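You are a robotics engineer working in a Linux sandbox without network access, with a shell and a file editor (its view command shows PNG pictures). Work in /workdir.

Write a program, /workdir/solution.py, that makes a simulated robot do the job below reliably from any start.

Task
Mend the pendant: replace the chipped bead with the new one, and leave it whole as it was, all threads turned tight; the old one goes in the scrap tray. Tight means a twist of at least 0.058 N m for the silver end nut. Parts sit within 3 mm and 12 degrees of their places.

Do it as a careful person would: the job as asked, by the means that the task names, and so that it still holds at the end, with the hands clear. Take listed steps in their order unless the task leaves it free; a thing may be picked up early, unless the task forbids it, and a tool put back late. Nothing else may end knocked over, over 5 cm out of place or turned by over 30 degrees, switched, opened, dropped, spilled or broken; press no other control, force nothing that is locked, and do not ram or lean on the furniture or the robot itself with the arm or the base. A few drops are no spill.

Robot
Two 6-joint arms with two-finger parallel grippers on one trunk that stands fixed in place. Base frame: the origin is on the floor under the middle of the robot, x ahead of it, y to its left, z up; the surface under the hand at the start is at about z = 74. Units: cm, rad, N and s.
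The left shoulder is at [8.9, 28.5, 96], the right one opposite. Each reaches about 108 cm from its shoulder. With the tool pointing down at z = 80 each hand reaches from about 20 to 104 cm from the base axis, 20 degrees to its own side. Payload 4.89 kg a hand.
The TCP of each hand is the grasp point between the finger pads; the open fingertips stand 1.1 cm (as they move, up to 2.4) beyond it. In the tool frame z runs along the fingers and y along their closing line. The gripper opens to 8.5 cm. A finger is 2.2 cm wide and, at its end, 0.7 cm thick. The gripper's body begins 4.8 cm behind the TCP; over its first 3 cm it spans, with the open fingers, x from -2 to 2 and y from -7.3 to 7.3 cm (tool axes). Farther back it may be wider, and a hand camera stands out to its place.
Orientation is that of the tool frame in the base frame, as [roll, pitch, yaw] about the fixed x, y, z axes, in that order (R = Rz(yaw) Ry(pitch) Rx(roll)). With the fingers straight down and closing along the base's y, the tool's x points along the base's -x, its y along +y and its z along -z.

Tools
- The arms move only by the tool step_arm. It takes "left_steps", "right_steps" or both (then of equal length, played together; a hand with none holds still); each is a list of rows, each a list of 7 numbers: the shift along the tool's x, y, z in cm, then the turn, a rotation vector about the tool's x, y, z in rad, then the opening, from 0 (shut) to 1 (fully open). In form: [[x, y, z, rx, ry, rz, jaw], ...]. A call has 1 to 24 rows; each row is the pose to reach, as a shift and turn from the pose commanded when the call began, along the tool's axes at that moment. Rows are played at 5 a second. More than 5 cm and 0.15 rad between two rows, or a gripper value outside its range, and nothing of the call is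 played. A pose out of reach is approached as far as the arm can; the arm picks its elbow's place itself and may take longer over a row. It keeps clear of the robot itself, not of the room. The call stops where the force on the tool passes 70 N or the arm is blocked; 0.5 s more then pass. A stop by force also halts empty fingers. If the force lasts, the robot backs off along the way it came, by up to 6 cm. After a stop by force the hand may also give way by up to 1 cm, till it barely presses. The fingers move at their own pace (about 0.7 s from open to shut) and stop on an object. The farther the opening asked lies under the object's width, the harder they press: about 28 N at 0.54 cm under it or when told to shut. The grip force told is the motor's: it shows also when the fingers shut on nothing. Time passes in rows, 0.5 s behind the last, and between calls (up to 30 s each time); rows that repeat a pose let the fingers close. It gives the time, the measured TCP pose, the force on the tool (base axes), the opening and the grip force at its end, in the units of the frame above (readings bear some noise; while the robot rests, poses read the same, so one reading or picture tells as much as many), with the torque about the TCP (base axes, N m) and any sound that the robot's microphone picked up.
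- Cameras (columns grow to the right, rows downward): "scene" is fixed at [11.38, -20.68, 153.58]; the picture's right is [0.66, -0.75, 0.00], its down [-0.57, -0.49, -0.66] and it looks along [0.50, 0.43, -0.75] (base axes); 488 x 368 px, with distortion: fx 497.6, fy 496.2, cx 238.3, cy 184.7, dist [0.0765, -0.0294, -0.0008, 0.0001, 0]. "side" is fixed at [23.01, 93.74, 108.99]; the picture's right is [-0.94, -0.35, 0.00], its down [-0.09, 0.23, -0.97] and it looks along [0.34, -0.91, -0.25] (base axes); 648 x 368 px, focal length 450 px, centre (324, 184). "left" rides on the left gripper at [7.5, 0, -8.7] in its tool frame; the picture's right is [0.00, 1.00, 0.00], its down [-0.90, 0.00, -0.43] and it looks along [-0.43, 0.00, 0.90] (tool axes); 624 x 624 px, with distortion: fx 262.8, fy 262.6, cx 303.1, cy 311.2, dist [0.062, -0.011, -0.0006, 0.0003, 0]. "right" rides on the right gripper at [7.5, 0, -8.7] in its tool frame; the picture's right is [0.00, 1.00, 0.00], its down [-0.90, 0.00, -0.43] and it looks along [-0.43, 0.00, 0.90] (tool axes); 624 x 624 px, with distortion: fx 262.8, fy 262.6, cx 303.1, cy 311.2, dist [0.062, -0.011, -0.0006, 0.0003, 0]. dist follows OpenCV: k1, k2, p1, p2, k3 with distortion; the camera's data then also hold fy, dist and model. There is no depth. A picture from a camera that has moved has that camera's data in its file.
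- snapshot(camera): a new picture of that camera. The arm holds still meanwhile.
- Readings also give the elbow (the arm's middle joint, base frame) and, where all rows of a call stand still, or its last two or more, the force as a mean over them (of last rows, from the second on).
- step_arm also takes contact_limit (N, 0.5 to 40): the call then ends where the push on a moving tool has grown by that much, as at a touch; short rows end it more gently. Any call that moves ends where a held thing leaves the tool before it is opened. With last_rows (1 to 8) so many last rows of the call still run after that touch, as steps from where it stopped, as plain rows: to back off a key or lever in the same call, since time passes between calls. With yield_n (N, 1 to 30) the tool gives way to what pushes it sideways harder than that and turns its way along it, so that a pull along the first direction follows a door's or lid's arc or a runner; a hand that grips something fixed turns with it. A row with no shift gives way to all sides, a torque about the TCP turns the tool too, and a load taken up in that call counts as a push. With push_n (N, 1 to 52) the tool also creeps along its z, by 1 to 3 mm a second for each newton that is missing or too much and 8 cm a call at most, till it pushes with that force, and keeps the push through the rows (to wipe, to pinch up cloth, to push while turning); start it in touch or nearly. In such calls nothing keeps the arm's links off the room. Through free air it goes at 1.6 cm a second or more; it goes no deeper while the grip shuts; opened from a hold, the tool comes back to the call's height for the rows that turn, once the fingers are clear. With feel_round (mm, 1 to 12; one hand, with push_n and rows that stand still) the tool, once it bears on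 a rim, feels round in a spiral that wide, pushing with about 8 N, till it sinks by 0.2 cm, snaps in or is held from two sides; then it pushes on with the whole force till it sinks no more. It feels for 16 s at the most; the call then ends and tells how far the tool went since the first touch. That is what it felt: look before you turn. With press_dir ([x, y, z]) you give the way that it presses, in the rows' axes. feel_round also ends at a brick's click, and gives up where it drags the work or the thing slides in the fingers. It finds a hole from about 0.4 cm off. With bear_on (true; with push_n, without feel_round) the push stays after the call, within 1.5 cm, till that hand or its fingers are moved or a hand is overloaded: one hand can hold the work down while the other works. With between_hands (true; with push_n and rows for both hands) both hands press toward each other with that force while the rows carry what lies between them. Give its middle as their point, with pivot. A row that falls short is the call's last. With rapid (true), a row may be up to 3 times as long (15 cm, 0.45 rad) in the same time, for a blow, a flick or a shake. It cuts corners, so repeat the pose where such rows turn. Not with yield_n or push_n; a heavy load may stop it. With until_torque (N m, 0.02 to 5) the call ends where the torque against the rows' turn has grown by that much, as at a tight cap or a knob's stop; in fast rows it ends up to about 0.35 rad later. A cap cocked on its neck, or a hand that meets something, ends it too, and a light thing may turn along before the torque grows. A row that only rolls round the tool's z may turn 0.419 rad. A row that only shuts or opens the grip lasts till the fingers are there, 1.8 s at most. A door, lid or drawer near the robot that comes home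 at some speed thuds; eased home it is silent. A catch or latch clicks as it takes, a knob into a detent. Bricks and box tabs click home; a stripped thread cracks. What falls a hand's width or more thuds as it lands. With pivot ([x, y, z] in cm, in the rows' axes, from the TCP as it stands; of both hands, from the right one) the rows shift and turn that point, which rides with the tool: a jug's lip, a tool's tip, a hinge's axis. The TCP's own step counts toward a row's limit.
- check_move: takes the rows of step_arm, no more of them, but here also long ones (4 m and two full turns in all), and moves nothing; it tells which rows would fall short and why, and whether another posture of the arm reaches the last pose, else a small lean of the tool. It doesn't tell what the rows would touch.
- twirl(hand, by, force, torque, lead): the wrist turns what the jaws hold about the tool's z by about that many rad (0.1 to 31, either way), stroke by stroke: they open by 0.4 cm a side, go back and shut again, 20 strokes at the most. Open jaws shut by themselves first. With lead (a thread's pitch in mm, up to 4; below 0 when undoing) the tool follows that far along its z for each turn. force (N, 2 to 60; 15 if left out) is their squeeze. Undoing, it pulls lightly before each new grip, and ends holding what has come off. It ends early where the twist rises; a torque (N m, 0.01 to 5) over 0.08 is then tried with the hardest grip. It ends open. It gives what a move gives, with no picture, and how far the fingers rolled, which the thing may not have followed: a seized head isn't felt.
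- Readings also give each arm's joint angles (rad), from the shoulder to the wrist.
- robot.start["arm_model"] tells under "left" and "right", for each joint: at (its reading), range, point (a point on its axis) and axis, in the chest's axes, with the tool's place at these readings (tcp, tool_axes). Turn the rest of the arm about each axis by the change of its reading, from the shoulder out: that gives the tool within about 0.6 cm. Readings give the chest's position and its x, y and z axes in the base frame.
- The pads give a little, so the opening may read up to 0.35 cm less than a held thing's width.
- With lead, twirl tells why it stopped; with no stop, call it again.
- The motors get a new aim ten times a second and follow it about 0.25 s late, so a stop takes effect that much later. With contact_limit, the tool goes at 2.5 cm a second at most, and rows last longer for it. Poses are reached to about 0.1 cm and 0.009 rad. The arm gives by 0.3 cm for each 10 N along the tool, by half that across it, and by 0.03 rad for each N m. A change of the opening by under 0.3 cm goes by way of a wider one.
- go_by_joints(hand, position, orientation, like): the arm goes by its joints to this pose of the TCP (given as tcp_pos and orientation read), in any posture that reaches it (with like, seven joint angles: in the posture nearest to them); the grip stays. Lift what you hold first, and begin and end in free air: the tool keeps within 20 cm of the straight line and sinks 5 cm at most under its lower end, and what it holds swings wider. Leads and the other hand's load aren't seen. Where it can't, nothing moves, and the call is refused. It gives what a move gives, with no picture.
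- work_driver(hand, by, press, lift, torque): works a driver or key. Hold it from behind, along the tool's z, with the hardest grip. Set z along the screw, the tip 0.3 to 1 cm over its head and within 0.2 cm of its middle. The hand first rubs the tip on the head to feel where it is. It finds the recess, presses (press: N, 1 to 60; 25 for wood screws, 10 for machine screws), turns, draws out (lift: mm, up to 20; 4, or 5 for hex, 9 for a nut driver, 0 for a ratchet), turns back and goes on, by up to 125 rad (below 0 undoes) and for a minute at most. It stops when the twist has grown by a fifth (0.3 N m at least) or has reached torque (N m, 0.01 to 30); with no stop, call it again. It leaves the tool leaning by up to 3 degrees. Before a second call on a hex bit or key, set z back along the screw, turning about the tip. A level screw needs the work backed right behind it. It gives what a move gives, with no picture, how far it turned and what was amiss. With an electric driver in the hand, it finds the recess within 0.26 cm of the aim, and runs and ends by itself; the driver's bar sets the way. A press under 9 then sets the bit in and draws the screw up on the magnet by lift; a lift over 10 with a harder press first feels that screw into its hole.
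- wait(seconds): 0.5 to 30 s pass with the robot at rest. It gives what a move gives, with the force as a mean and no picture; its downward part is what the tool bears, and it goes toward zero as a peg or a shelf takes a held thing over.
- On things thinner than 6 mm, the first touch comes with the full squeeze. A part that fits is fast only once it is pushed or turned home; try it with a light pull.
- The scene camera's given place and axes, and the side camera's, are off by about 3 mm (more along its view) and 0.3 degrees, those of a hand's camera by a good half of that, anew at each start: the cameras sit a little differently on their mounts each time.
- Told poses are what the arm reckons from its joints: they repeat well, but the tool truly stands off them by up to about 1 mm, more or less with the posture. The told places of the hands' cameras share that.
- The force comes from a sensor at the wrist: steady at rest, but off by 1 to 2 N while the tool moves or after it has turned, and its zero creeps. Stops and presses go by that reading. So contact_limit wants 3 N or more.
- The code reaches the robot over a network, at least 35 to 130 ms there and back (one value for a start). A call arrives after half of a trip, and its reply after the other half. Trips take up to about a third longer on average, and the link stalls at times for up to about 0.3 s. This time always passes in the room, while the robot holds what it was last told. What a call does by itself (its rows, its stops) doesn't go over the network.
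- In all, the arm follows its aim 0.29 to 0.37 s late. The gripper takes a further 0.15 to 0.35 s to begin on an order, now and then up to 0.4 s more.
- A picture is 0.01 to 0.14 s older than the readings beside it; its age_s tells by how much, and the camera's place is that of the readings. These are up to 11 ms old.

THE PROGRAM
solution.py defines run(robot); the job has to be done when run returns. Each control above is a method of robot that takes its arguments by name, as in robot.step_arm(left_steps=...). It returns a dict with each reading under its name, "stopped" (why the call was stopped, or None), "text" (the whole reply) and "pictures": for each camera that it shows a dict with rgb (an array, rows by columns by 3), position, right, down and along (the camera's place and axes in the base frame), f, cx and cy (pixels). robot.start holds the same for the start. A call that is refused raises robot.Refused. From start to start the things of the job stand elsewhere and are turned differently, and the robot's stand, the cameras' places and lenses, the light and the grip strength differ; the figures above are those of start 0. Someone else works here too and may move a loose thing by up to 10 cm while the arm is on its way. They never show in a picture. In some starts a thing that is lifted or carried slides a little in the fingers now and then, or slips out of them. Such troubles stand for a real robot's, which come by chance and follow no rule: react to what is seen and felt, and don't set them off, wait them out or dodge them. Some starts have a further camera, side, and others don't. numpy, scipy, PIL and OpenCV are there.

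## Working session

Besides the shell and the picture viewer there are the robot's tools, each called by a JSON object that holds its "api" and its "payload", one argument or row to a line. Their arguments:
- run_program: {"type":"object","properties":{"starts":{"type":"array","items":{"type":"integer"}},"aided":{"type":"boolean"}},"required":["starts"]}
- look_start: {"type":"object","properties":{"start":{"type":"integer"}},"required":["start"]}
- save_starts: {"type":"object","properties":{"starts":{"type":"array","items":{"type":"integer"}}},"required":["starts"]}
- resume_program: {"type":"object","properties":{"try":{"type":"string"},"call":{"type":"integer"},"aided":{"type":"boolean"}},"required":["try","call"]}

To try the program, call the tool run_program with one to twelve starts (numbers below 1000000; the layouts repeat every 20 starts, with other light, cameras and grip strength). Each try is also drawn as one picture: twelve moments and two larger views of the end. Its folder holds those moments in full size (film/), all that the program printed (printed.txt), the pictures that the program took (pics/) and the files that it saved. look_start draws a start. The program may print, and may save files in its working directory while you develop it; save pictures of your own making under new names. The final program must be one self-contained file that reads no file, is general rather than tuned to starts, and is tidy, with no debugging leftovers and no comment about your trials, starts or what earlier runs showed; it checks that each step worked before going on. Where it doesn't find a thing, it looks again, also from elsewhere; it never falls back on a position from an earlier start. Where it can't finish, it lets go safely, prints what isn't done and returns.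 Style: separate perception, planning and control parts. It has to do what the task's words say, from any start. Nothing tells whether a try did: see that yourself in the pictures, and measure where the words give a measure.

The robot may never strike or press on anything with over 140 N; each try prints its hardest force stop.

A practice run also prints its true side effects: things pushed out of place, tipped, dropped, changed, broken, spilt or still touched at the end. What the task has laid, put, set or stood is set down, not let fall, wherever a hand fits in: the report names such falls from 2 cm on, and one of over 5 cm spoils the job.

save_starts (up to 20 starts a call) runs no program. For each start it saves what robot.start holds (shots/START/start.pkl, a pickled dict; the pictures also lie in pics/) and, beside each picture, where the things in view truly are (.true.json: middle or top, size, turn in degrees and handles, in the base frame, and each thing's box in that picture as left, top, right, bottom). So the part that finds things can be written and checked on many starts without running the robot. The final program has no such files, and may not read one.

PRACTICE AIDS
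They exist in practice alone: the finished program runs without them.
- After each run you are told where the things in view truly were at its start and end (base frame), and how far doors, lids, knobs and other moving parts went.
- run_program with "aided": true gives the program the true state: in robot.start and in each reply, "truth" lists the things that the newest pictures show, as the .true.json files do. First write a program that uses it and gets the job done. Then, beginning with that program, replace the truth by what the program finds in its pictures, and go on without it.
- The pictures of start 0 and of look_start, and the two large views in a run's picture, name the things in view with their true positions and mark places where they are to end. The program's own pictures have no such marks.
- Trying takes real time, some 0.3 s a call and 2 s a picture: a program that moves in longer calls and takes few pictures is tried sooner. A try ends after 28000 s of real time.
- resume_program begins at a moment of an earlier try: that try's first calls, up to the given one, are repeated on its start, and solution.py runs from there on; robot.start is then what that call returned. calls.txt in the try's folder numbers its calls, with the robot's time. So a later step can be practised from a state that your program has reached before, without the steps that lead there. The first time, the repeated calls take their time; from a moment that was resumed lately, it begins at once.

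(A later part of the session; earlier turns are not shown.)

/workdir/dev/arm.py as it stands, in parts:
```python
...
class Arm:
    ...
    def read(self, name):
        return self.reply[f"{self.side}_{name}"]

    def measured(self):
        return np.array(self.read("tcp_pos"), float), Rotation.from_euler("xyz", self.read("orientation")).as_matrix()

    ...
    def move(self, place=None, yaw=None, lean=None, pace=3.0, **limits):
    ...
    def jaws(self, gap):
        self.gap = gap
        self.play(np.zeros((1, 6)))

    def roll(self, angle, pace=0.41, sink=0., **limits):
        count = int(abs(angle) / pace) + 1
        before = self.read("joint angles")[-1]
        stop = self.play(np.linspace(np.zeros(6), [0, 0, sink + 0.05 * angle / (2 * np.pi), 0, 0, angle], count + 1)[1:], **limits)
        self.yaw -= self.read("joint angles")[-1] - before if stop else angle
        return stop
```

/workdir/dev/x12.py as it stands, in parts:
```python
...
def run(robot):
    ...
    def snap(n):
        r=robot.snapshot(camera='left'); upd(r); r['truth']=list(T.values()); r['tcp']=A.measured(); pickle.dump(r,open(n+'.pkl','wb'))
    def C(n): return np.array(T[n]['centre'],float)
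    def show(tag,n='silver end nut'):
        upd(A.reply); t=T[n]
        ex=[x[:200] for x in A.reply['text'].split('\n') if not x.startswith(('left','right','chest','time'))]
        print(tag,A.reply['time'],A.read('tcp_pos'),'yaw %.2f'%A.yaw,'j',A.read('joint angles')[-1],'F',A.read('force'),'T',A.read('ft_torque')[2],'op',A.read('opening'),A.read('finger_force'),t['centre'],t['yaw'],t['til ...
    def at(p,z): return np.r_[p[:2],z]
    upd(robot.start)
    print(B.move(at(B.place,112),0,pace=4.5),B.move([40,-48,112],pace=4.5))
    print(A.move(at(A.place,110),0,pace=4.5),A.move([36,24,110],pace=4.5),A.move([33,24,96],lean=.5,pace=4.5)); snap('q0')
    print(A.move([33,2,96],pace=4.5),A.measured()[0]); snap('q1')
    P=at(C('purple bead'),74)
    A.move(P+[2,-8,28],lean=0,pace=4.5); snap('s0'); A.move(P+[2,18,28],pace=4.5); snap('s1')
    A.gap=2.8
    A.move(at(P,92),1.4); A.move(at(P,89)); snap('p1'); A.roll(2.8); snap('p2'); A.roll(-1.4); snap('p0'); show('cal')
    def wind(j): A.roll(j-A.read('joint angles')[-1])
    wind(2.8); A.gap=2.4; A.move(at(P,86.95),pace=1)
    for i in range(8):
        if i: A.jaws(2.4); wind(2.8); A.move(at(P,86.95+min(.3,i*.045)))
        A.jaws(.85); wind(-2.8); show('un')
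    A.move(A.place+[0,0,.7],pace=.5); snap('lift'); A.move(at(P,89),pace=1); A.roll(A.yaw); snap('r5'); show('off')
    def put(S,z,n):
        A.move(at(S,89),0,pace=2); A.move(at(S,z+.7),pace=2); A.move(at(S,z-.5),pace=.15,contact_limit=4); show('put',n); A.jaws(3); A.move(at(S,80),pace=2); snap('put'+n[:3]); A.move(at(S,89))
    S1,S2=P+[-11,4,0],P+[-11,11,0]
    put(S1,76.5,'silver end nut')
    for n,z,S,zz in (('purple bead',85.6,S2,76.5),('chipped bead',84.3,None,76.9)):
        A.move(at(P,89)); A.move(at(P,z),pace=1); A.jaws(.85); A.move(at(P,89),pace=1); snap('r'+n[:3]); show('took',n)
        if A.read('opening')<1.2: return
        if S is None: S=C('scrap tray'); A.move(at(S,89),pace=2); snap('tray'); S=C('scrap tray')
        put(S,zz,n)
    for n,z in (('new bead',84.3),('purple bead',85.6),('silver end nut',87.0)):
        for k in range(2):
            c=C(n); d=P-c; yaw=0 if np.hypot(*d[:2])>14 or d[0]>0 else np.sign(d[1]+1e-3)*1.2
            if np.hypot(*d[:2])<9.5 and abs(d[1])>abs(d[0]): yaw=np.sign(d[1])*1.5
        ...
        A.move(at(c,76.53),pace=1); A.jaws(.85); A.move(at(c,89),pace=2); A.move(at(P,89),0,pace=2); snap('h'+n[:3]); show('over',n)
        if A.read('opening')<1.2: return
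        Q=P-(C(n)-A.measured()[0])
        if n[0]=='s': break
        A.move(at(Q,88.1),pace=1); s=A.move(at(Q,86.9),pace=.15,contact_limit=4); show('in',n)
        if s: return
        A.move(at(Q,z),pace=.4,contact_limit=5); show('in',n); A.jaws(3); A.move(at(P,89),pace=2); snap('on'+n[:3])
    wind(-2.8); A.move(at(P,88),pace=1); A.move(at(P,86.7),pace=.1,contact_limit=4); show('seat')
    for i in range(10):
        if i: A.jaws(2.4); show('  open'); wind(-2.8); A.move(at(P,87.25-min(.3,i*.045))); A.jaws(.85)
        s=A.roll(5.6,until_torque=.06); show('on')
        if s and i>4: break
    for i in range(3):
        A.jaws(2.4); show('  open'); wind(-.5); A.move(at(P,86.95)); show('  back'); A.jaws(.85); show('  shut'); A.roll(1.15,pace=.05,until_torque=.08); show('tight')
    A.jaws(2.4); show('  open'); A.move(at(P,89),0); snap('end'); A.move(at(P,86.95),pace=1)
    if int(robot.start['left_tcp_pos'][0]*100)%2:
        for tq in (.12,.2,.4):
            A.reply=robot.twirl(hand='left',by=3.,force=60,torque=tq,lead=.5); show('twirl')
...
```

{"api": "run_program", "payload": {
  "starts": [20,21,23,25,28,32,37,38],
  "aided": true
}}

```text
start 20: the program crashed; ended at 75 s after 61 calls; force stops 0; side effects: barp end is still touched; picture: runs/012_start20/film.png
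truly, at the start (base frame, cm): red bead middle [51.0, 16.0, 78.5], turned -90.0 degrees; orange bead middle [51.0, 16.0, 79.8], turned -90.0 degrees; green bead middle [51.0, 16.0, 81.1], turned -90.0 degrees; new bead middle [53.3, 46.3, 74.6], turned -14.0 degrees; purple bead middle [51.0, 16.0, 83.7], turned -90.0 degrees; silver end nut middle [51.0, 16.0, 85.2], turned -90.0 degrees; chipped bead middle [51.0, 16.0, 82.4], turned -90.0 degrees; barp scrap top [47.2, 7.1, 74.4], turned -38.0 degrees; scrap tray middle [47.2, 7.1, 75.1], turned -38.0 degrees; bead board middle [50.0, 33.0, 75.0], turned -90.0 degrees; leaflet middle [82.4, 20.9, 87.3], turned -94.0 degrees; purple amethyst stone middle [45.0, 67.0, 74.7], turned -90.0 degrees; red carnelian stone middle [53.0, 67.0, 74.8], turned -90.0 degrees
truly, at the end (base frame, cm): red bead middle [50.9, 15.8, 78.7], turned -90.0 degrees; orange bead middle [50.9, 15.7, 80.0], turned -90.0 degrees; green bead middle [50.8, 15.5, 81.2], turned -90.0 degrees; new bead middle [53.3, 46.3, 74.6], turned -14.0 degrees; purple bead middle [50.7, 15.2, 83.8], turned -90.0 degrees; silver end nut middle [50.7, 15.0, 85.3], turned -63.0 degrees; chipped bead middle [50.8, 15.3, 82.5], turned -90.0 degrees; barp scrap top [47.2, 7.1, 74.4], turned -38.0 degrees; scrap tray middle [47.2, 7.1, 75.1], turned -38.0 degrees; bead board middle [50.0, 33.0, 75.0], turned -90.0 degrees; leaflet middle [82.4, 20.9, 87.3], turned -94.0 degrees
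None None
None None None
None [32.94  2.01 95.95]
cal 23.4 [51.01, 16.0, 88.99] yaw 0.00 j 0.264 F [0.0, -0.4, -0.1] T 0.0 op 2.76 0.1 [51.0, 16.0, 85.2] -90.0 0 
un 29.9 [51.01, 16.0, 86.95] yaw -2.01 j -1.754 F [0.5, -0.5, 0.0] T -0.05 op 1.48 33.6 [51.0, 16.0, 85.2] -60.0 0 
un 37.3 [50.95, 15.78, 87.04] yaw -6.83 j -3.06 F [1.4, -0.1, -0.1] T -0.03 op 1.48 27.5 [50.9, 15.7, 85.2] -61.0 2 
un 43.2 [50.88, 15.61, 87.03] yaw -12.95 j -3.058 F [1.3, 0.9, 0.2] T -0.04 op 1.52 34.9 [50.9, 15.5, 85.2] -61.0 3 
un 49.0 [50.82, 15.43, 87.16] yaw -19.06 j -3.061 F [1.2, 0.5, 0.1] T -0.03 op 1.52 34.1 [50.8, 15.4, 85.3] -62.0 4 
un 54.7 [50.77, 15.26, 87.27] yaw -25.18 j -3.056 F [1.3, 0.6, 0.0] T -0.04 op 1.52 34.4 [50.8, 15.2, 85.3] -62.0 6 
un 60.7 [50.75, 15.07, 87.41] yaw -31.30 j -3.056 F [1.2, 0.6, 2.3] T -0.03 op 1.52 34.6 [50.8, 15.1, 85.2] -62.0 7 
un 67.1 [50.69, 14.93, 87.43] yaw -37.42 j -3.061 F [1.4, 0.9, 0.0] T -0.04 op 1.52 34.4 [50.7, 14.9, 85.3] -62.0 8 
un 73.0 [50.64, 14.73, 87.66] yaw -43.54 j -3.061 F [0.9, 0.5, 3.3] T -0.03 op 1.4 28.3 [50.6, 14.7, 85.2] -63.0 9 
Traceback (most recent call last):
  File "solution.py", line 84, in run
    A.move(A.place+[0,0,.7],pace=.5); snap('lift'); A.move(at(P,89),pace=1); A.roll(A.yaw); snap('r5'); show('off')
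                                                    ~~~~~~^^^^^^^^^^^^^^^^^
  File "solution.py", line 43, in move
    stop = self.play(steps, **limits)
  File "solution.py", line 24, in play
    self.reply = self.robot.step_arm(**{f"{self.side}_steps": rows}, **limits)
                 ~~~~~~~~~~~~~~~~~~~^^^^^^^^^^^^^^^^^^^^^^^^^^^^^^^^^^^^^^^^^^
Refused: row 1 steps farther than a row can; nothing moved

start 21: the program crashed; ended at 77 s after 61 calls; force stops 0; side effects: barp end is still touched; picture: runs/012_start21/film.png
truly, at the start (base frame, cm): red bead middle [51.0, 11.0, 78.5], turned -90.0 degrees; orange bead middle [51.0, 11.0, 79.8], turned -90.0 degrees; green bead middle [51.0, 11.0, 81.1], turned -90.0 degrees; new bead middle [53.4, 5.3, 74.6], turned 126.0 degrees; purple bead middle [51.0, 11.0, 83.7], turned -90.0 degrees; silver end nut middle [51.0, 11.0, 85.2], turned -90.0 degrees; chipped bead middle [51.0, 11.0, 82.4], turned -90.0 degrees; barp scrap top [50.0, -8.0, 74.4], turned -90.0 degrees; leaflet middle [74.6, 22.3, 87.3], turned -108.0 degrees; scrap tray middle [50.0, -8.0, 75.1], turned -90.0 degrees; bead board middle [50.0, 28.0, 75.0], turned -90.0 degrees; red carnelian stone middle [53.0, 62.0, 74.8], turned -90.0 degrees; purple amethyst stone middle [45.0, 62.0, 74.7], turned -90.0 degrees
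truly, at the end (base frame, cm): red bead middle [50.9, 10.8, 78.7], turned -90.0 degrees; orange bead middle [50.9, 10.6, 79.9], turned -90.0 degrees; green bead middle [50.8, 10.4, 81.2], turned -90.0 degrees; new bead middle [53.4, 5.3, 74.6], turned 126.0 degrees; purple bead middle [50.7, 10.1, 83.8], turned -90.0 degrees; silver end nut middle [50.6, 9.9, 85.3], turned -67.0 degrees; chipped bead middle [50.7, 10.3, 82.5], turned -90.0 degrees; barp scrap top [50.0, -8.0, 74.4], turned -90.0 degrees; scrap tray middle [50.0, -8.0, 75.1], turned -90.0 degrees; bead board middle [50.0, 28.0, 75.0], turned -90.0 degrees; leaflet middle [74.6, 22.3, 87.3], turned -108.0 degrees
None None
None None None
None [32.96  1.94 95.95]
cal 22.9 [50.94, 10.98, 88.99] yaw 0.00 j 0.36 F [0.0, 0.2, 0.2] T 0.01 op 2.85 0.1 [51.0, 11.0, 85.2] -90.0 0 
un 30.1 [51.01, 10.98, 86.99] yaw -1.73 j -1.375 F [1.2, 2.2, 2.7] T 0.05 op 1.45 11.6 [51.0, 11.0, 85.2] -64.0 0 
un 36.6 [50.88, 10.74, 87.0] yaw -6.16 j -3.054 F [1.5, 3.9, 3.3] T 0.09 op 1.48 13.9 [50.9, 10.7, 85.2] -65.0 2 
un 43.7 [50.8, 10.54, 87.09] yaw -12.27 j -3.06 F [1.7, 3.9, 3.2] T 0.08 op 1.52 12.3 [50.8, 10.6, 85.2] -66.0 3 
un 49.9 [50.74, 10.37, 87.21] yaw -18.39 j -3.06 F [1.6, 3.4, 3.3] T 0.08 op 1.52 12.6 [50.8, 10.4, 85.3] -66.0 4 
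un 56.3 [50.69, 10.24, 87.31] yaw -24.51 j -3.063 F [1.4, 3.8, 3.3] T 0.11 op 1.52 12.8 [50.7, 10.3, 85.3] -67.0 5 
un 62.7 [50.65, 10.07, 87.4] yaw -30.63 j -3.058 F [1.5, 4.6, 5.0] T 0.1 op 1.52 12.9 [50.8, 10.1, 85.2] -67.0 6 
un 69.5 [50.52, 9.93, 87.44] yaw -36.75 j -3.058 F [2.1, 4.7, 3.2] T 0.09 op 1.52 12.6 [50.6, 10.0, 85.3] -66.0 7 
un 75.1 [50.48, 9.77, 87.68] yaw -42.87 j -3.063 F [2.1, 4.6, 5.6] T 0.09 op 1.4 12.1 [50.6, 9.8, 85.2] -67.0 9 
Traceback (most recent call last):
  File "solution.py", line 84, in run
    A.move(A.place+[0,0,.7],pace=.5); snap('lift'); A.move(at(P,89),pace=1); A.roll(A.yaw); snap('r5'); show('off')
                                                    ~~~~~~^^^^^^^^^^^^^^^^^
  File "solution.py", line 43, in move
    stop = self.play(steps, **limits)
  File "solution.py", line 24, in play
    self.reply = self.robot.step_arm(**{f"{self.side}_steps": rows}, **limits)
                 ~~~~~~~~~~~~~~~~~~~^^^^^^^^^^^^^^^^^^^^^^^^^^^^^^^^^^^^^^^^^^
Refused: row 1 steps farther than a row can; nothing moved

start 23: the program crashed; ended at 72 s after 61 calls; force stops 0; side effects: barp end is still touched; picture: runs/012_start23/film.png
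truly, at the start (base frame, cm): red bead middle [51.0, 11.0, 78.5], turned -90.0 degrees; orange bead middle [51.0, 11.0, 79.8], turned -90.0 degrees; green bead middle [51.0, 11.0, 81.1], turned -90.0 degrees; new bead middle [59.0, 35.1, 74.6], turned 110.0 degrees; purple bead middle [51.0, 11.0, 83.7], turned -90.0 degrees; silver end nut middle [51.0, 11.0, 85.2], turned -90.0 degrees; chipped bead middle [51.0, 11.0, 82.4], turned -90.0 degrees; barp scrap top [50.0, -8.0, 74.4], turned -90.0 degrees; leaflet middle [70.4, -2.4, 87.3], turned -103.0 degrees; ring mandrel middle [90.0, 50.0, 82.6], turned -90.0 degrees; scrap tray middle [50.0, -8.0, 75.1], turned -90.0 degrees; bead board middle [50.0, 28.0, 75.0], turned -90.0 degrees; red carnelian stone middle [53.0, 62.0, 74.8], turned -90.0 degrees; teal turquoise stone middle [59.0, 68.0, 74.7], turned -90.0 degrees; purple amethyst stone middle [45.0, 62.0, 74.7], turned -90.0 degrees; green malachite stone middle [47.0, 68.0, 74.6], turned -90.0 degrees
truly, at the end (base frame, cm): red bead middle [50.9, 10.8, 78.6], turned -90.0 degrees; orange bead middle [50.9, 10.7, 79.9], turned -90.0 degrees; green bead middle [50.8, 10.5, 81.2], turned -90.0 degrees; new bead middle [59.0, 35.1, 74.6], turned 110.0 degrees; purple bead middle [50.7, 10.2, 83.8], turned -90.0 degrees; silver end nut middle [50.7, 10.0, 85.3], turned -65.0 degrees; chipped bead middle [50.8, 10.4, 82.5], turned -90.0 degrees; barp scrap top [50.0, -8.0, 74.4], turned -90.0 degrees; scrap tray middle [50.0, -8.0, 75.1], turned -90.0 degrees; bead board middle [50.0, 28.0, 75.0], turned -90.0 degrees; leaflet middle [70.4, -2.4, 87.3], turned -103.0 degrees
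None None
None None None
None [33.04  2.12 96.  ]
cal 25.2 [51.0, 11.07, 89.06] yaw 0.00 j 0.356 F [0.4, 0.1, 0.1] T 0.01 op 2.75 0.1 [51.0, 11.0, 85.2] -90.0 0 
un 31.2 [50.99, 11.04, 86.99] yaw -1.73 j -1.382 F [-1.6, -1.3, 3.9] T 0.04 op 1.45 19.7 [51.0, 11.0, 85.2] -63.0 0 
un 37.8 [50.97, 10.93, 87.13] yaw -6.17 j -3.054 F [-2.2, -1.2, 7.7] T 0.09 op 1.47 24.3 [51.0, 10.9, 85.2] -64.0 1 
un 42.8 [50.91, 10.8, 87.16] yaw -12.30 j -3.061 F [-1.7, -1.8, 4.8] T 0.1 op 1.47 22.3 [50.9, 10.8, 85.2] -64.0 2 
un 48.2 [50.82, 10.55, 87.28] yaw -18.42 j -3.06 F [-1.6, -0.1, 5.7] T 0.08 op 1.47 22.5 [50.9, 10.6, 85.2] -64.0 3 
un 53.5 [50.78, 10.41, 87.28] yaw -24.54 j -3.058 F [-2.1, -1.6, 4.9] T 0.09 op 1.51 22.3 [50.8, 10.4, 85.3] -65.0 4 
un 59.3 [50.71, 10.27, 87.41] yaw -30.66 j -3.061 F [-2.9, -1.8, 5.4] T 0.08 op 1.51 22.2 [50.8, 10.3, 85.3] -65.0 5 
un 64.3 [50.61, 10.08, 87.52] yaw -36.77 j -3.054 F [-1.4, -1.2, 5.3] T 0.08 op 1.47 22.0 [50.7, 10.1, 85.3] -65.0 6 
un 70.0 [50.59, 9.88, 87.68] yaw -42.90 j -3.056 F [-1.6, -0.7, 7.7] T 0.09 op 1.41 17.8 [50.7, 9.9, 85.2] -65.0 8 
Traceback (most recent call last):
  File "solution.py", line 84, in run
    A.move(A.place+[0,0,.7],pace=.5); snap('lift'); A.move(at(P,89),pace=1); A.roll(A.yaw); snap('r5'); show('off')
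                                                    ~~~~~~^^^^^^^^^^^^^^^^^
  File "solution.py", line 43, in move
    stop = self.play(steps, **limits)
  File "solution.py", line 24, in play
    self.reply = self.robot.step_arm(**{f"{self.side}_steps": rows}, **limits)
                 ~~~~~~~~~~~~~~~~~~~^^^^^^^^^^^^^^^^^^^^^^^^^^^^^^^^^^^^^^^^^^
Refused: row 1 steps farther than a row can; nothing moved

start 25: the program crashed; ended at 76 s after 61 calls; force stops 0; side effects: barp end is still touched; picture: runs/012_start25/film.png
truly, at the start (base frame, cm): red bead middle [51.0, 6.0, 78.5], turned -90.0 degrees; orange bead middle [51.0, 6.0, 79.8], turned -90.0 degrees; green bead middle [51.0, 6.0, 81.1], turned -90.0 degrees; new bead middle [56.0, 17.7, 74.6], turned -148.0 degrees; purple bead middle [51.0, 6.0, 83.7], turned -90.0 degrees; silver end nut middle [51.0, 6.0, 85.2], turned -90.0 degrees; chipped bead middle [51.0, 6.0, 82.4], turned -90.0 degrees; barp scrap top [48.8, -3.2, 74.4], turned -21.0 degrees; bead board middle [50.0, 23.0, 75.0], turned -90.0 degrees; scrap tray middle [48.8, -3.2, 75.1], turned -21.0 degrees; leaflet middle [81.5, 16.3, 87.3], turned -103.0 degrees; red carnelian stone middle [53.0, 57.0, 74.8], turned -90.0 degrees; purple amethyst stone middle [45.0, 57.0, 74.7], turned -90.0 degrees
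truly, at the end (base frame, cm): red bead middle [50.9, 5.8, 78.6], turned -90.0 degrees; orange bead middle [50.9, 5.6, 79.9], turned -90.0 degrees; green bead middle [50.8, 5.5, 81.2], turned -90.0 degrees; new bead middle [56.0, 17.7, 74.6], turned -148.0 degrees; purple bead middle [50.7, 5.2, 83.8], turned -90.0 degrees; silver end nut middle [50.7, 5.0, 85.3], turned -51.0 degrees; chipped bead middle [50.8, 5.3, 82.5], turned -90.0 degrees; barp scrap top [48.8, -3.2, 74.4], turned -21.0 degrees; scrap tray middle [48.8, -3.2, 75.1], turned -21.0 degrees; bead board middle [50.0, 23.0, 75.0], turned -90.0 degrees; leaflet middle [81.5, 16.3, 87.3], turned -103.0 degrees
None None
None None None
None [32.95  1.92 96.04]
cal 22.8 [50.96, 5.97, 89.02] yaw 0.00 j 0.438 F [0.2, 0.4, -0.2] T 0.0 op 2.85 0.0 [51.0, 6.0, 85.2] -90.0 0 
un 30.0 [50.98, 5.97, 86.98] yaw -1.48 j -1.045 F [0.1, 1.6, 1.7] T -0.02 op 1.43 20.8 [51.0, 6.0, 85.2] -48.0 0 
un 37.0 [50.95, 5.77, 86.99] yaw -5.59 j -3.063 F [0.2, 1.6, 3.1] T 0.02 op 1.49 22.6 [51.0, 5.8, 85.2] -50.0 2 
un 43.4 [50.87, 5.7, 87.1] yaw -11.72 j -3.06 F [0.3, 2.8, 2.9] T 0.02 op 1.49 24.1 [50.9, 5.7, 85.2] -50.0 2 
un 49.7 [50.76, 5.51, 87.22] yaw -17.83 j -3.061 F [0.2, 2.5, 2.6] T 0.0 op 1.49 23.8 [50.9, 5.5, 85.3] -51.0 4 
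un 55.8 [50.69, 5.35, 87.34] yaw -23.96 j -3.058 F [0.1, 3.5, 3.2] T 0.0 op 1.49 23.9 [50.8, 5.3, 85.3] -51.0 5 
un 61.8 [50.59, 5.17, 87.36] yaw -30.07 j -3.06 F [1.0, 3.4, 2.5] T 0.03 op 1.49 24.8 [50.7, 5.2, 85.3] -51.0 6 
un 67.6 [50.52, 5.01, 87.48] yaw -36.20 j -3.061 F [0.1, 2.7, 3.0] T 0.01 op 1.49 24.5 [50.7, 5.0, 85.3] -51.0 7 
un 74.0 [50.43, 4.86, 87.66] yaw -42.31 j -3.063 F [0.0, 3.3, 5.6] T 0.03 op 1.4 20.1 [50.6, 4.9, 85.2] -51.0 8 
Traceback (most recent call last):
  File "solution.py", line 84, in run
    A.move(A.place+[0,0,.7],pace=.5); snap('lift'); A.move(at(P,89),pace=1); A.roll(A.yaw); snap('r5'); show('off')
                                                    ~~~~~~^^^^^^^^^^^^^^^^^
  File "solution.py", line 43, in move
    stop = self.play(steps, **limits)
  File "solution.py", line 24, in play
    self.reply = self.robot.step_arm(**{f"{self.side}_steps": rows}, **limits)
                 ~~~~~~~~~~~~~~~~~~~^^^^^^^^^^^^^^^^^^^^^^^^^^^^^^^^^^^^^^^^^^
Refused: row 1 steps farther than a row can; nothing moved

start 28: the program crashed; ended at 77 s after 62 calls; force stops 0; side effects: none; picture: runs/012_start28/film.png
truly, at the start (base frame, cm): red bead middle [41.0, 6.0, 78.5], turned -90.0 degrees; orange bead middle [41.0, 6.0, 79.8], turned -90.0 degrees; green bead middle [41.0, 6.0, 81.1], turned -90.0 degrees; new bead middle [40.4, -2.1, 74.6], turned 19.0 degrees; purple bead middle [41.0, 6.0, 83.7], turned -90.0 degrees; silver end nut middle [41.0, 6.0, 85.2], turned -90.0 degrees; chipped bead middle [41.0, 6.0, 82.4], turned -90.0 degrees; barp scrap top [40.0, -13.0, 74.4], turned -90.0 degrees; leaflet middle [63.8, -2.5, 87.3], turned -90.0 degrees; silver wire spool middle [82.0, -25.0, 75.3], turned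 90.0 degrees; scrap tray middle [40.0, -13.0, 75.1], turned -90.0 degrees; bead board middle [40.0, 23.0, 75.0], turned -90.0 degrees
truly, at the end (base frame, cm): red bead middle [41.0, 6.0, 78.6], turned -90.0 degrees; orange bead middle [41.0, 6.0, 79.8], turned -90.0 degrees; green bead middle [41.0, 6.0, 81.1], turned -90.0 degrees; new bead middle [40.4, -2.1, 74.6], turned 19.0 degrees; purple bead middle [41.0, 6.0, 83.7], turned -89.0 degrees; silver end nut middle [41.0, 6.0, 85.2], turned -35.0 degrees; chipped bead middle [41.0, 6.0, 82.4], turned -89.0 degrees; barp scrap top [40.0, -13.0, 74.4], turned -90.0 degrees; scrap tray middle [40.0, -13.0, 75.1], turned -90.0 degrees; bead board middle [40.0, 23.0, 75.0], turned -90.0 degrees; leaflet middle [63.8, -2.5, 87.3], turned -90.0 degrees
None None
None None None
None [32.98  1.95 95.97]
cal 22.2 [41.0, 6.04, 88.95] yaw 0.00 j 0.531 F [-0.4, -0.1, -0.4] T 0.0 op 2.83 0.0 [41.0, 6.0, 85.2] -90.0 0 
un 28.3 [41.02, 6.01, 86.91] yaw -1.21 j -0.682 F [0.0, 1.3, 1.3] T -0.03 op 1.44 14.8 [41.0, 6.0, 85.2] -33.0 0 
un 35.8 [40.9, 5.85, 86.92] yaw -4.95 j -3.06 F [1.4, 1.5, 2.4] T -0.02 op 1.47 15.2 [40.9, 5.8, 85.2] -34.0 1 
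un 42.6 [40.83, 5.74, 87.01] yaw -11.07 j -3.058 F [0.9, 1.8, 2.2] T -0.01 op 1.47 15.3 [40.9, 5.7, 85.2] -34.0 2 
un 49.0 [40.77, 5.57, 87.14] yaw -17.19 j -3.058 F [0.3, 2.2, 2.3] T -0.04 op 1.47 16.0 [40.8, 5.6, 85.3] -34.0 3 
un 55.4 [40.65, 5.41, 87.25] yaw -23.30 j -3.061 F [1.3, 3.1, 2.6] T -0.02 op 1.47 15.5 [40.7, 5.4, 85.3] -35.0 4 
un 61.7 [40.54, 5.29, 87.36] yaw -29.42 j -3.056 F [1.6, 3.5, 1.9] T -0.03 op 1.47 15.4 [40.6, 5.3, 85.3] -35.0 5 
un 68.3 [40.48, 5.16, 87.46] yaw -35.55 j -3.06 F [1.2, 3.5, 4.5] T -0.03 op 1.47 15.6 [40.6, 5.1, 85.2] -35.0 7 
un 74.1 [40.33, 5.0, 87.53] yaw -41.67 j -3.061 F [1.5, 3.5, 2.2] T -0.04 op 1.47 15.3 [40.5, 5.0, 85.3] -35.0 8 
Traceback (most recent call last):
  File "solution.py", line 84, in run
    A.move(A.place+[0,0,.7],pace=.5); snap('lift'); A.move(at(P,89),pace=1); A.roll(A.yaw); snap('r5'); show('off')
                                                                             ~~~~~~^^^^^^^
  File "solution.py", line 55, in roll
    stop = self.play(np.linspace(np.zeros(6), [0, 0, sink + 0.05 * angle / (2 * np.pi), 0, 0, angle], count + 1)[1:], **limits)
  File "solution.py", line 24, in play
    self.reply = self.robot.step_arm(**{f"{self.side}_steps": rows}, **limits)
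                 ~~~~~~~~~~~~~~~~~~~^^^^^^^^^^^^^^^^^^^^^^^^^^^^^^^^^^^^^^^^^^
Refused: the rows must be a list of 1 to 24 entries

start 32: the program crashed; ended at 72 s after 61 calls; force stops 0; side effects: barp end is still touched; picture: runs/012_start32/film.png
truly, at the start (base frame, cm): red bead middle [51.0, 16.0, 78.5], turned -90.0 degrees; orange bead middle [51.0, 16.0, 79.8], turned -90.0 degrees; green bead middle [51.0, 16.0, 81.1], turned -90.0 degrees; new bead middle [42.4, 19.0, 74.6], turned -133.0 degrees; purple bead middle [51.0, 16.0, 83.7], turned -90.0 degrees; silver end nut middle [51.0, 16.0, 85.2], turned -90.0 degrees; chipped bead middle [51.0, 16.0, 82.4], turned -90.0 degrees; barp scrap top [58.1, 23.6, 74.4], turned -93.0 degrees; bead board middle [50.0, 33.0, 75.0], turned -90.0 degrees; scrap tray middle [58.1, 23.6, 75.1], turned -93.0 degrees; leaflet middle [82.7, 18.3, 87.3], turned -80.0 degrees; purple amethyst stone middle [45.0, 67.0, 74.7], turned -90.0 degrees; red carnelian stone middle [53.0, 67.0, 74.8], turned -90.0 degrees; green malachite stone middle [47.0, 73.0, 74.6], turned -90.0 degrees
truly, at the end (base frame, cm): red bead middle [50.9, 15.8, 78.7], turned -90.0 degrees; orange bead middle [50.9, 15.6, 79.9], turned -90.0 degrees; green bead middle [50.8, 15.5, 81.2], turned -90.0 degrees; new bead middle [42.4, 19.0, 74.6], turned -133.0 degrees; purple bead middle [50.7, 15.1, 83.8], turned -90.0 degrees; silver end nut middle [50.7, 15.0, 85.3], turned -62.0 degrees; chipped bead middle [50.8, 15.3, 82.5], turned -90.0 degrees; barp scrap top [58.1, 23.6, 74.4], turned -93.0 degrees; scrap tray middle [58.1, 23.6, 75.1], turned -93.0 degrees; bead board middle [50.0, 33.0, 75.0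], turned -90.0 degrees; leaflet middle [82.7, 18.3, 87.3], turned -80.0 degrees
None None
None None None
None [32.98  1.96 96.01]
cal 21.5 [50.97, 15.99, 89.0] yaw 0.00 j 0.264 F [0.1, -0.4, 0.5] T 0.02 op 2.75 0.1 [51.0, 16.0, 85.2] -90.0 0 
un 28.2 [50.98, 16.03, 86.92] yaw -2.01 j -1.752 F [-5.8, -3.4, 1.9] T 0.08 op 1.47 17.6 [51.0, 16.0, 85.2] -60.0 0 
un 34.7 [50.93, 15.77, 87.07] yaw -6.82 j -3.056 F [-6.4, -2.7, 2.2] T 0.12 op 1.47 14.9 [50.9, 15.8, 85.2] -61.0 2 
un 40.6 [50.87, 15.61, 87.15] yaw -12.94 j -3.06 F [-7.3, -2.8, 2.3] T 0.12 op 1.51 14.9 [50.9, 15.6, 85.2] -61.0 3 
un 46.5 [50.84, 15.4, 87.25] yaw -19.06 j -3.061 F [-6.9, -3.5, 2.1] T 0.1 op 1.51 14.8 [50.9, 15.5, 85.3] -62.0 4 
un 52.6 [50.77, 15.24, 87.24] yaw -25.18 j -3.061 F [-6.8, -2.2, 2.7] T 0.11 op 1.51 15.0 [50.8, 15.3, 85.3] -62.0 5 
un 58.5 [50.78, 15.07, 87.37] yaw -31.31 j -3.058 F [-6.8, -2.5, 2.2] T 0.12 op 1.51 14.7 [50.8, 15.1, 85.3] -62.0 6 
un 64.9 [50.71, 14.96, 87.51] yaw -37.43 j -3.061 F [-6.5, -2.2, 1.8] T 0.11 op 1.47 15.1 [50.7, 15.0, 85.3] -62.0 7 
un 70.5 [50.61, 14.77, 87.67] yaw -43.55 j -3.058 F [-6.5, -2.4, 4.8] T 0.1 op 1.41 15.5 [50.7, 14.8, 85.2] -62.0 9 
Traceback (most recent call last):
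  File "solution.py", line 84, in run
    A.move(A.place+[0,0,.7],pace=.5); snap('lift'); A.move(at(P,89),pace=1); A.roll(A.yaw); snap('r5'); show('off')
                                                    ~~~~~~^^^^^^^^^^^^^^^^^
  File "solution.py", line 43, in move
    stop = self.play(steps, **limits)
  File "solution.py", line 24, in play
    self.reply = self.robot.step_arm(**{f"{self.side}_steps": rows}, **limits)
                 ~~~~~~~~~~~~~~~~~~~^^^^^^^^^^^^^^^^^^^^^^^^^^^^^^^^^^^^^^^^^^
Refused: row 1 steps farther than a row can; nothing moved

start 37: the program crashed; ended at 74 s after 61 calls; force stops 0; side effects: barp end is still touched; picture: runs/012_start37/film.png
truly, at the start (base frame, cm): red bead middle [51.0, 16.0, 78.5], turned -90.0 degrees; orange bead middle [51.0, 16.0, 79.8], turned -90.0 degrees; green bead middle [51.0, 16.0, 81.1], turned -90.0 degrees; new bead middle [57.9, 38.9, 74.6], turned 71.0 degrees; purple bead middle [51.0, 16.0, 83.7], turned -90.0 degrees; silver end nut middle [51.0, 16.0, 85.2], turned -90.0 degrees; chipped bead middle [51.0, 16.0, 82.4], turned -90.0 degrees; barp scrap top [50.0, -3.0, 74.4], turned -90.0 degrees; leaflet middle [68.7, 11.8, 87.3], turned -88.0 degrees; bead board middle [50.0, 33.0, 75.0], turned -90.0 degrees; scrap tray middle [50.0, -3.0, 75.1], turned -90.0 degrees; pendant bar middle [51.0, 16.0, 80.5], turned -90.0 degrees; red carnelian stone middle [53.0, 67.0, 74.8], turned -90.0 degrees; purple amethyst stone middle [45.0, 67.0, 74.7], turned -90.0 degrees; teal turquoise stone middle [59.0, 73.0, 74.7], turned -90.0 degrees; green malachite stone middle [47.0, 73.0, 74.6], turned -90.0 degrees
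truly, at the end (base frame, cm): red bead middle [50.9, 15.8, 78.7], turned -90.0 degrees; orange bead middle [50.9, 15.6, 80.0], turned -90.0 degrees; green bead middle [50.8, 15.5, 81.2], turned -90.0 degrees; new bead middle [57.9, 38.9, 74.6], turned 71.0 degrees; purple bead middle [50.7, 15.1, 83.8], turned -90.0 degrees; silver end nut middle [50.6, 14.9, 85.3], turned -82.0 degrees; chipped bead middle [50.8, 15.3, 82.5], turned -90.0 degrees; barp scrap top [50.0, -3.0, 74.4], turned -90.0 degrees; leaflet middle [68.7, 11.8, 87.3], turned -88.0 degrees; scrap tray middle [50.0, -3.0, 75.1], turned -90.0 degrees; bead board middle [50.0, 33.0, 75.0], turned -90.0 degrees
None None
None None None
None [33.05  1.98 95.98]
cal 24.4 [50.96, 15.9, 89.05] yaw 0.00 j 0.271 F [0.0, 0.0, 0.3] T 0.0 op 2.79 0.0 [51.0, 16.0, 85.2] -90.0 0 
un 32.6 [51.0, 15.9, 86.98] yaw -1.99 j -1.73 F [-1.9, -1.9, -0.5] T -0.01 op 1.43 13.6 [51.0, 15.9, 85.2] -79.0 1 
un 38.7 [51.01, 15.77, 86.99] yaw -6.78 j -3.056 F [-1.9, -0.6, -0.7] T 0.04 op 1.43 14.0 [51.0, 15.8, 85.2] -81.0 2 
un 44.2 [50.92, 15.59, 87.12] yaw -12.91 j -3.06 F [-1.4, -1.9, -1.4] T 0.02 op 1.43 14.3 [50.9, 15.6, 85.2] -81.0 3 
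un 49.9 [50.82, 15.41, 87.22] yaw -19.03 j -3.06 F [-1.6, -1.5, -0.8] T 0.02 op 1.43 14.3 [50.8, 15.4, 85.3] -82.0 4 
un 55.6 [50.81, 15.28, 87.33] yaw -25.15 j -3.058 F [-1.4, -1.6, -1.0] T 0.01 op 1.43 14.4 [50.9, 15.3, 85.3] -82.0 5 
un 61.1 [50.72, 15.12, 87.47] yaw -31.27 j -3.061 F [-0.9, -0.9, -1.2] T 0.02 op 1.43 13.6 [50.8, 15.2, 85.3] -82.0 6 
un 66.7 [50.71, 14.91, 87.46] yaw -37.38 j -3.06 F [-1.3, -0.1, -1.2] T 0.03 op 1.43 13.9 [50.7, 15.0, 85.2] -83.0 7 
un 72.3 [50.66, 14.75, 87.62] yaw -43.51 j -3.056 F [-1.8, -0.7, -0.9] T 0.03 op 1.41 12.6 [50.6, 14.8, 85.2] -82.0 9 
Traceback (most recent call last):
  File "solution.py", line 84, in run
    A.move(A.place+[0,0,.7],pace=.5); snap('lift'); A.move(at(P,89),pace=1); A.roll(A.yaw); snap('r5'); show('off')
                                                    ~~~~~~^^^^^^^^^^^^^^^^^
  File "solution.py", line 43, in move
    stop = self.play(steps, **limits)
  File "solution.py", line 24, in play
    self.reply = self.robot.step_arm(**{f"{self.side}_steps": rows}, **limits)
                 ~~~~~~~~~~~~~~~~~~~^^^^^^^^^^^^^^^^^^^^^^^^^^^^^^^^^^^^^^^^^^
Refused: row 1 steps farther than a row can; nothing moved

start 38: the program crashed; ended at 71 s after 61 calls; force stops 0; side effects: barp end is still touched; picture: runs/012_start38/film.png
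truly, at the start (base frame, cm): red bead middle [46.0, 11.0, 78.5], turned -90.0 degrees; orange bead middle [46.0, 11.0, 79.8], turned -90.0 degrees; green bead middle [46.0, 11.0, 81.1], turned -90.0 degrees; new bead middle [55.4, 15.2, 74.6], turned -56.0 degrees; purple bead middle [46.0, 11.0, 83.7], turned -90.0 degrees; silver end nut middle [46.0, 11.0, 85.2], turned -90.0 degrees; chipped bead middle [46.0, 11.0, 82.4], turned -90.0 degrees; barp scrap top [45.0, -8.0, 74.4], turned -90.0 degrees; bead board middle [45.0, 28.0, 75.0], turned -90.0 degrees; leaflet middle [75.3, 11.1, 87.3], turned -102.0 degrees; scrap tray middle [45.0, -8.0, 75.1], turned -90.0 degrees; silver wire spool middle [87.0, -20.0, 75.3], turned 90.0 degrees
truly, at the end (base frame, cm): red bead middle [45.9, 10.8, 78.7], turned -90.0 degrees; orange bead middle [45.9, 10.6, 79.9], turned -90.0 degrees; green bead middle [45.8, 10.4, 81.2], turned -90.0 degrees; new bead middle [55.4, 15.2, 74.6], turned -56.0 degrees; purple bead middle [45.7, 10.1, 83.8], turned -90.0 degrees; silver end nut middle [45.6, 9.9, 85.3], turned -49.0 degrees; chipped bead middle [45.7, 10.3, 82.5], turned -90.0 degrees; barp scrap top [45.0, -8.0, 74.4], turned -90.0 degrees; scrap tray middle [45.0, -8.0, 75.1], turned -90.0 degrees; bead board middle [45.0, 28.0, 75.0], turned -90.0 degrees; leaflet middle [75.3, 11.1, 87.3], turned -102.0 degrees
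None None
None None None
None [32.93  2.03 95.99]
cal 21.0 [45.98, 11.0, 88.98] yaw 0.00 j 0.389 F [0.3, -0.2, 0.3] T -0.02 op 2.84 0.1 [46.0, 11.0, 85.2] -90.0 0 
un 27.4 [46.01, 10.99, 86.95] yaw -1.63 j -1.241 F [0.0, -2.1, 3.7] T 0.02 op 1.48 24.4 [46.0, 11.0, 85.2] -45.0 0 
un 33.9 [45.91, 10.81, 87.07] yaw -5.93 j -3.054 F [-0.2, -1.6, 4.4] T 0.04 op 1.48 25.2 [46.0, 10.8, 85.2] -46.0 2 
un 40.0 [45.89, 10.72, 87.15] yaw -12.05 j -3.061 F [-0.1, -2.5, 4.6] T 0.05 op 1.48 25.8 [46.0, 10.6, 85.2] -46.0 2 
un 45.5 [45.79, 10.51, 87.22] yaw -18.17 j -3.06 F [0.3, -2.6, 4.5] T 0.03 op 1.48 25.5 [45.8, 10.5, 85.3] -47.0 4 
un 51.1 [45.71, 10.36, 87.34] yaw -24.29 j -3.063 F [1.5, -1.3, 4.7] T 0.05 op 1.48 25.8 [45.7, 10.3, 85.3] -48.0 5 
un 57.2 [45.64, 10.2, 87.34] yaw -30.41 j -3.058 F [1.3, -1.4, 4.4] T 0.05 op 1.48 25.3 [45.7, 10.2, 85.3] -47.0 6 
un 63.1 [45.62, 10.05, 87.48] yaw -36.53 j -3.058 F [1.1, -0.2, 4.6] T 0.06 op 1.48 25.6 [45.7, 10.0, 85.3] -47.0 7 
un 69.0 [45.49, 9.89, 87.69] yaw -42.65 j -3.061 F [0.4, -1.1, 7.5] T 0.06 op 1.4 19.8 [45.6, 9.9, 85.2] -48.0 8 
Traceback (most recent call last):
  File "solution.py", line 84, in run
    A.move(A.place+[0,0,.7],pace=.5); snap('lift'); A.move(at(P,89),pace=1); A.roll(A.yaw); snap('r5'); show('off')
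                                                    ~~~~~~^^^^^^^^^^^^^^^^^
  File "solution.py", line 43, in move
    stop = self.play(steps, **limits)
  File "solution.py", line 24, in play
    self.reply = self.robot.step_arm(**{f"{self.side}_steps": rows}, **limits)
                 ~~~~~~~~~~~~~~~~~~~^^^^^^^^^^^^^^^^^^^^^^^^^^^^^^^^^^^^^^^^^^
Refused: row 1 steps farther than a row can; nothing moved
```

```bash
cd /workdir/dev; for d in ../runs/009_* ../runs/010_*; do echo -n "$(basename $d): "; grep -o "op 1\.[0-9]* [0-9.]*" $d/printed.txt | head -3 | tr '\n' ' '; echo; done | cut -c5-60 | paste - - -
python3 - <<'E'
s=open('arm.py').read()
s=s.replace('self.yaw -= self.read("joint angles")[-1] - before if stop else angle','self.yaw += self.read("joint angles")[-1] - before if stop else -angle')
open('arm.py','w').write(s)
s=open('x12.py').read()
s=s.replace("def wind(j): A.roll(j-A.read('joint angles')[-1])","def wind(j): A.roll(j+A.read('joint angles')[-1])\n    def twirl(**k):\n        j=A.read('joint angles')[-1]; A.reply=robot.twirl(hand='left',**k); A.place,A.axes=A.measured(); A.yaw+=A.read('joint angles')[-1]-j; show('twirl')")
s=s.replace("    wind(2.8); A.gap=2.4; A.move(at(P,86.95),pace=1)\n","    A.gap=2.4; A.move(at(P,86.9),pace=1); twirl(by=-1.2,force=60,lead=-.5)\n")
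s=s.replace("if i: A.jaws(2.4); wind(2.8)","A.jaws(2.4); wind(2.8)").replace("A.jaws(.85)","A.jaws(0)").replace("wind(-2.8); show('un')","wind(-2.8); i%3==1 and show('un')")
a=s.index("    for i in range(10):\n        if i: A.jaws")
s=s[:a]+'''    for i in range(8):
        if i: A.jaws(2.4); wind(-2.8); A.move(at(P,87.2-min(.3,i*.045))); A.jaws(0)
        s=A.roll(5.6,until_torque=.06); show('on')
        if s and i>5: break
    for i in range(2):
        A.jaws(2.4); show('  open'); A.move(at(P,86.9),0); twirl(by=4.,force=40,torque=.085,lead=.5)
    A.jaws(2.4); A.move(at(P,89),0); snap('end'); A.move(at(P,86.9),pace=1)
    for tq in (.12,.2,.4): A.jaws(2.4); A.move(at(P,86.9),0); twirl(by=3.,force=60,torque=tq,lead=.5)
'''
s=s.replace("print(B.move","(B.move").replace("print(A.move","(A.move")
open('x12.py','w').write(s)
E
cat arm.py x12.py > ../solution.py
```

```text
start1: op 1.8 26.9 op 1.8 26.0 op 1.76 25.6 	start2: op 1.72 15.3 op 1.72 15.3 op 1.72 15.6 	start3: op 1.71 18.2 op 1.71 18.1 op 1.71 18.3 
start4: op 1.73 19.1 op 1.73 15.5 op 1.73 16.3 	start5: op 1.7 22.3 op 1.7 21.9 op 1.7 20.9 	start6: op 1.8 21.0 op 1.76 14.8 op 1.72 20.9 
start10: 	start11: op 1.66 0.1 	start12: 
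start13: 	start14: 	start15: op 1.73 18.6 
start16: op 1.68 0.0 	start22: op 1.72 21.3 op 1.68 0.0 	start26: op 1.72 15.5 
start7: 	start8: 	start9: 
```

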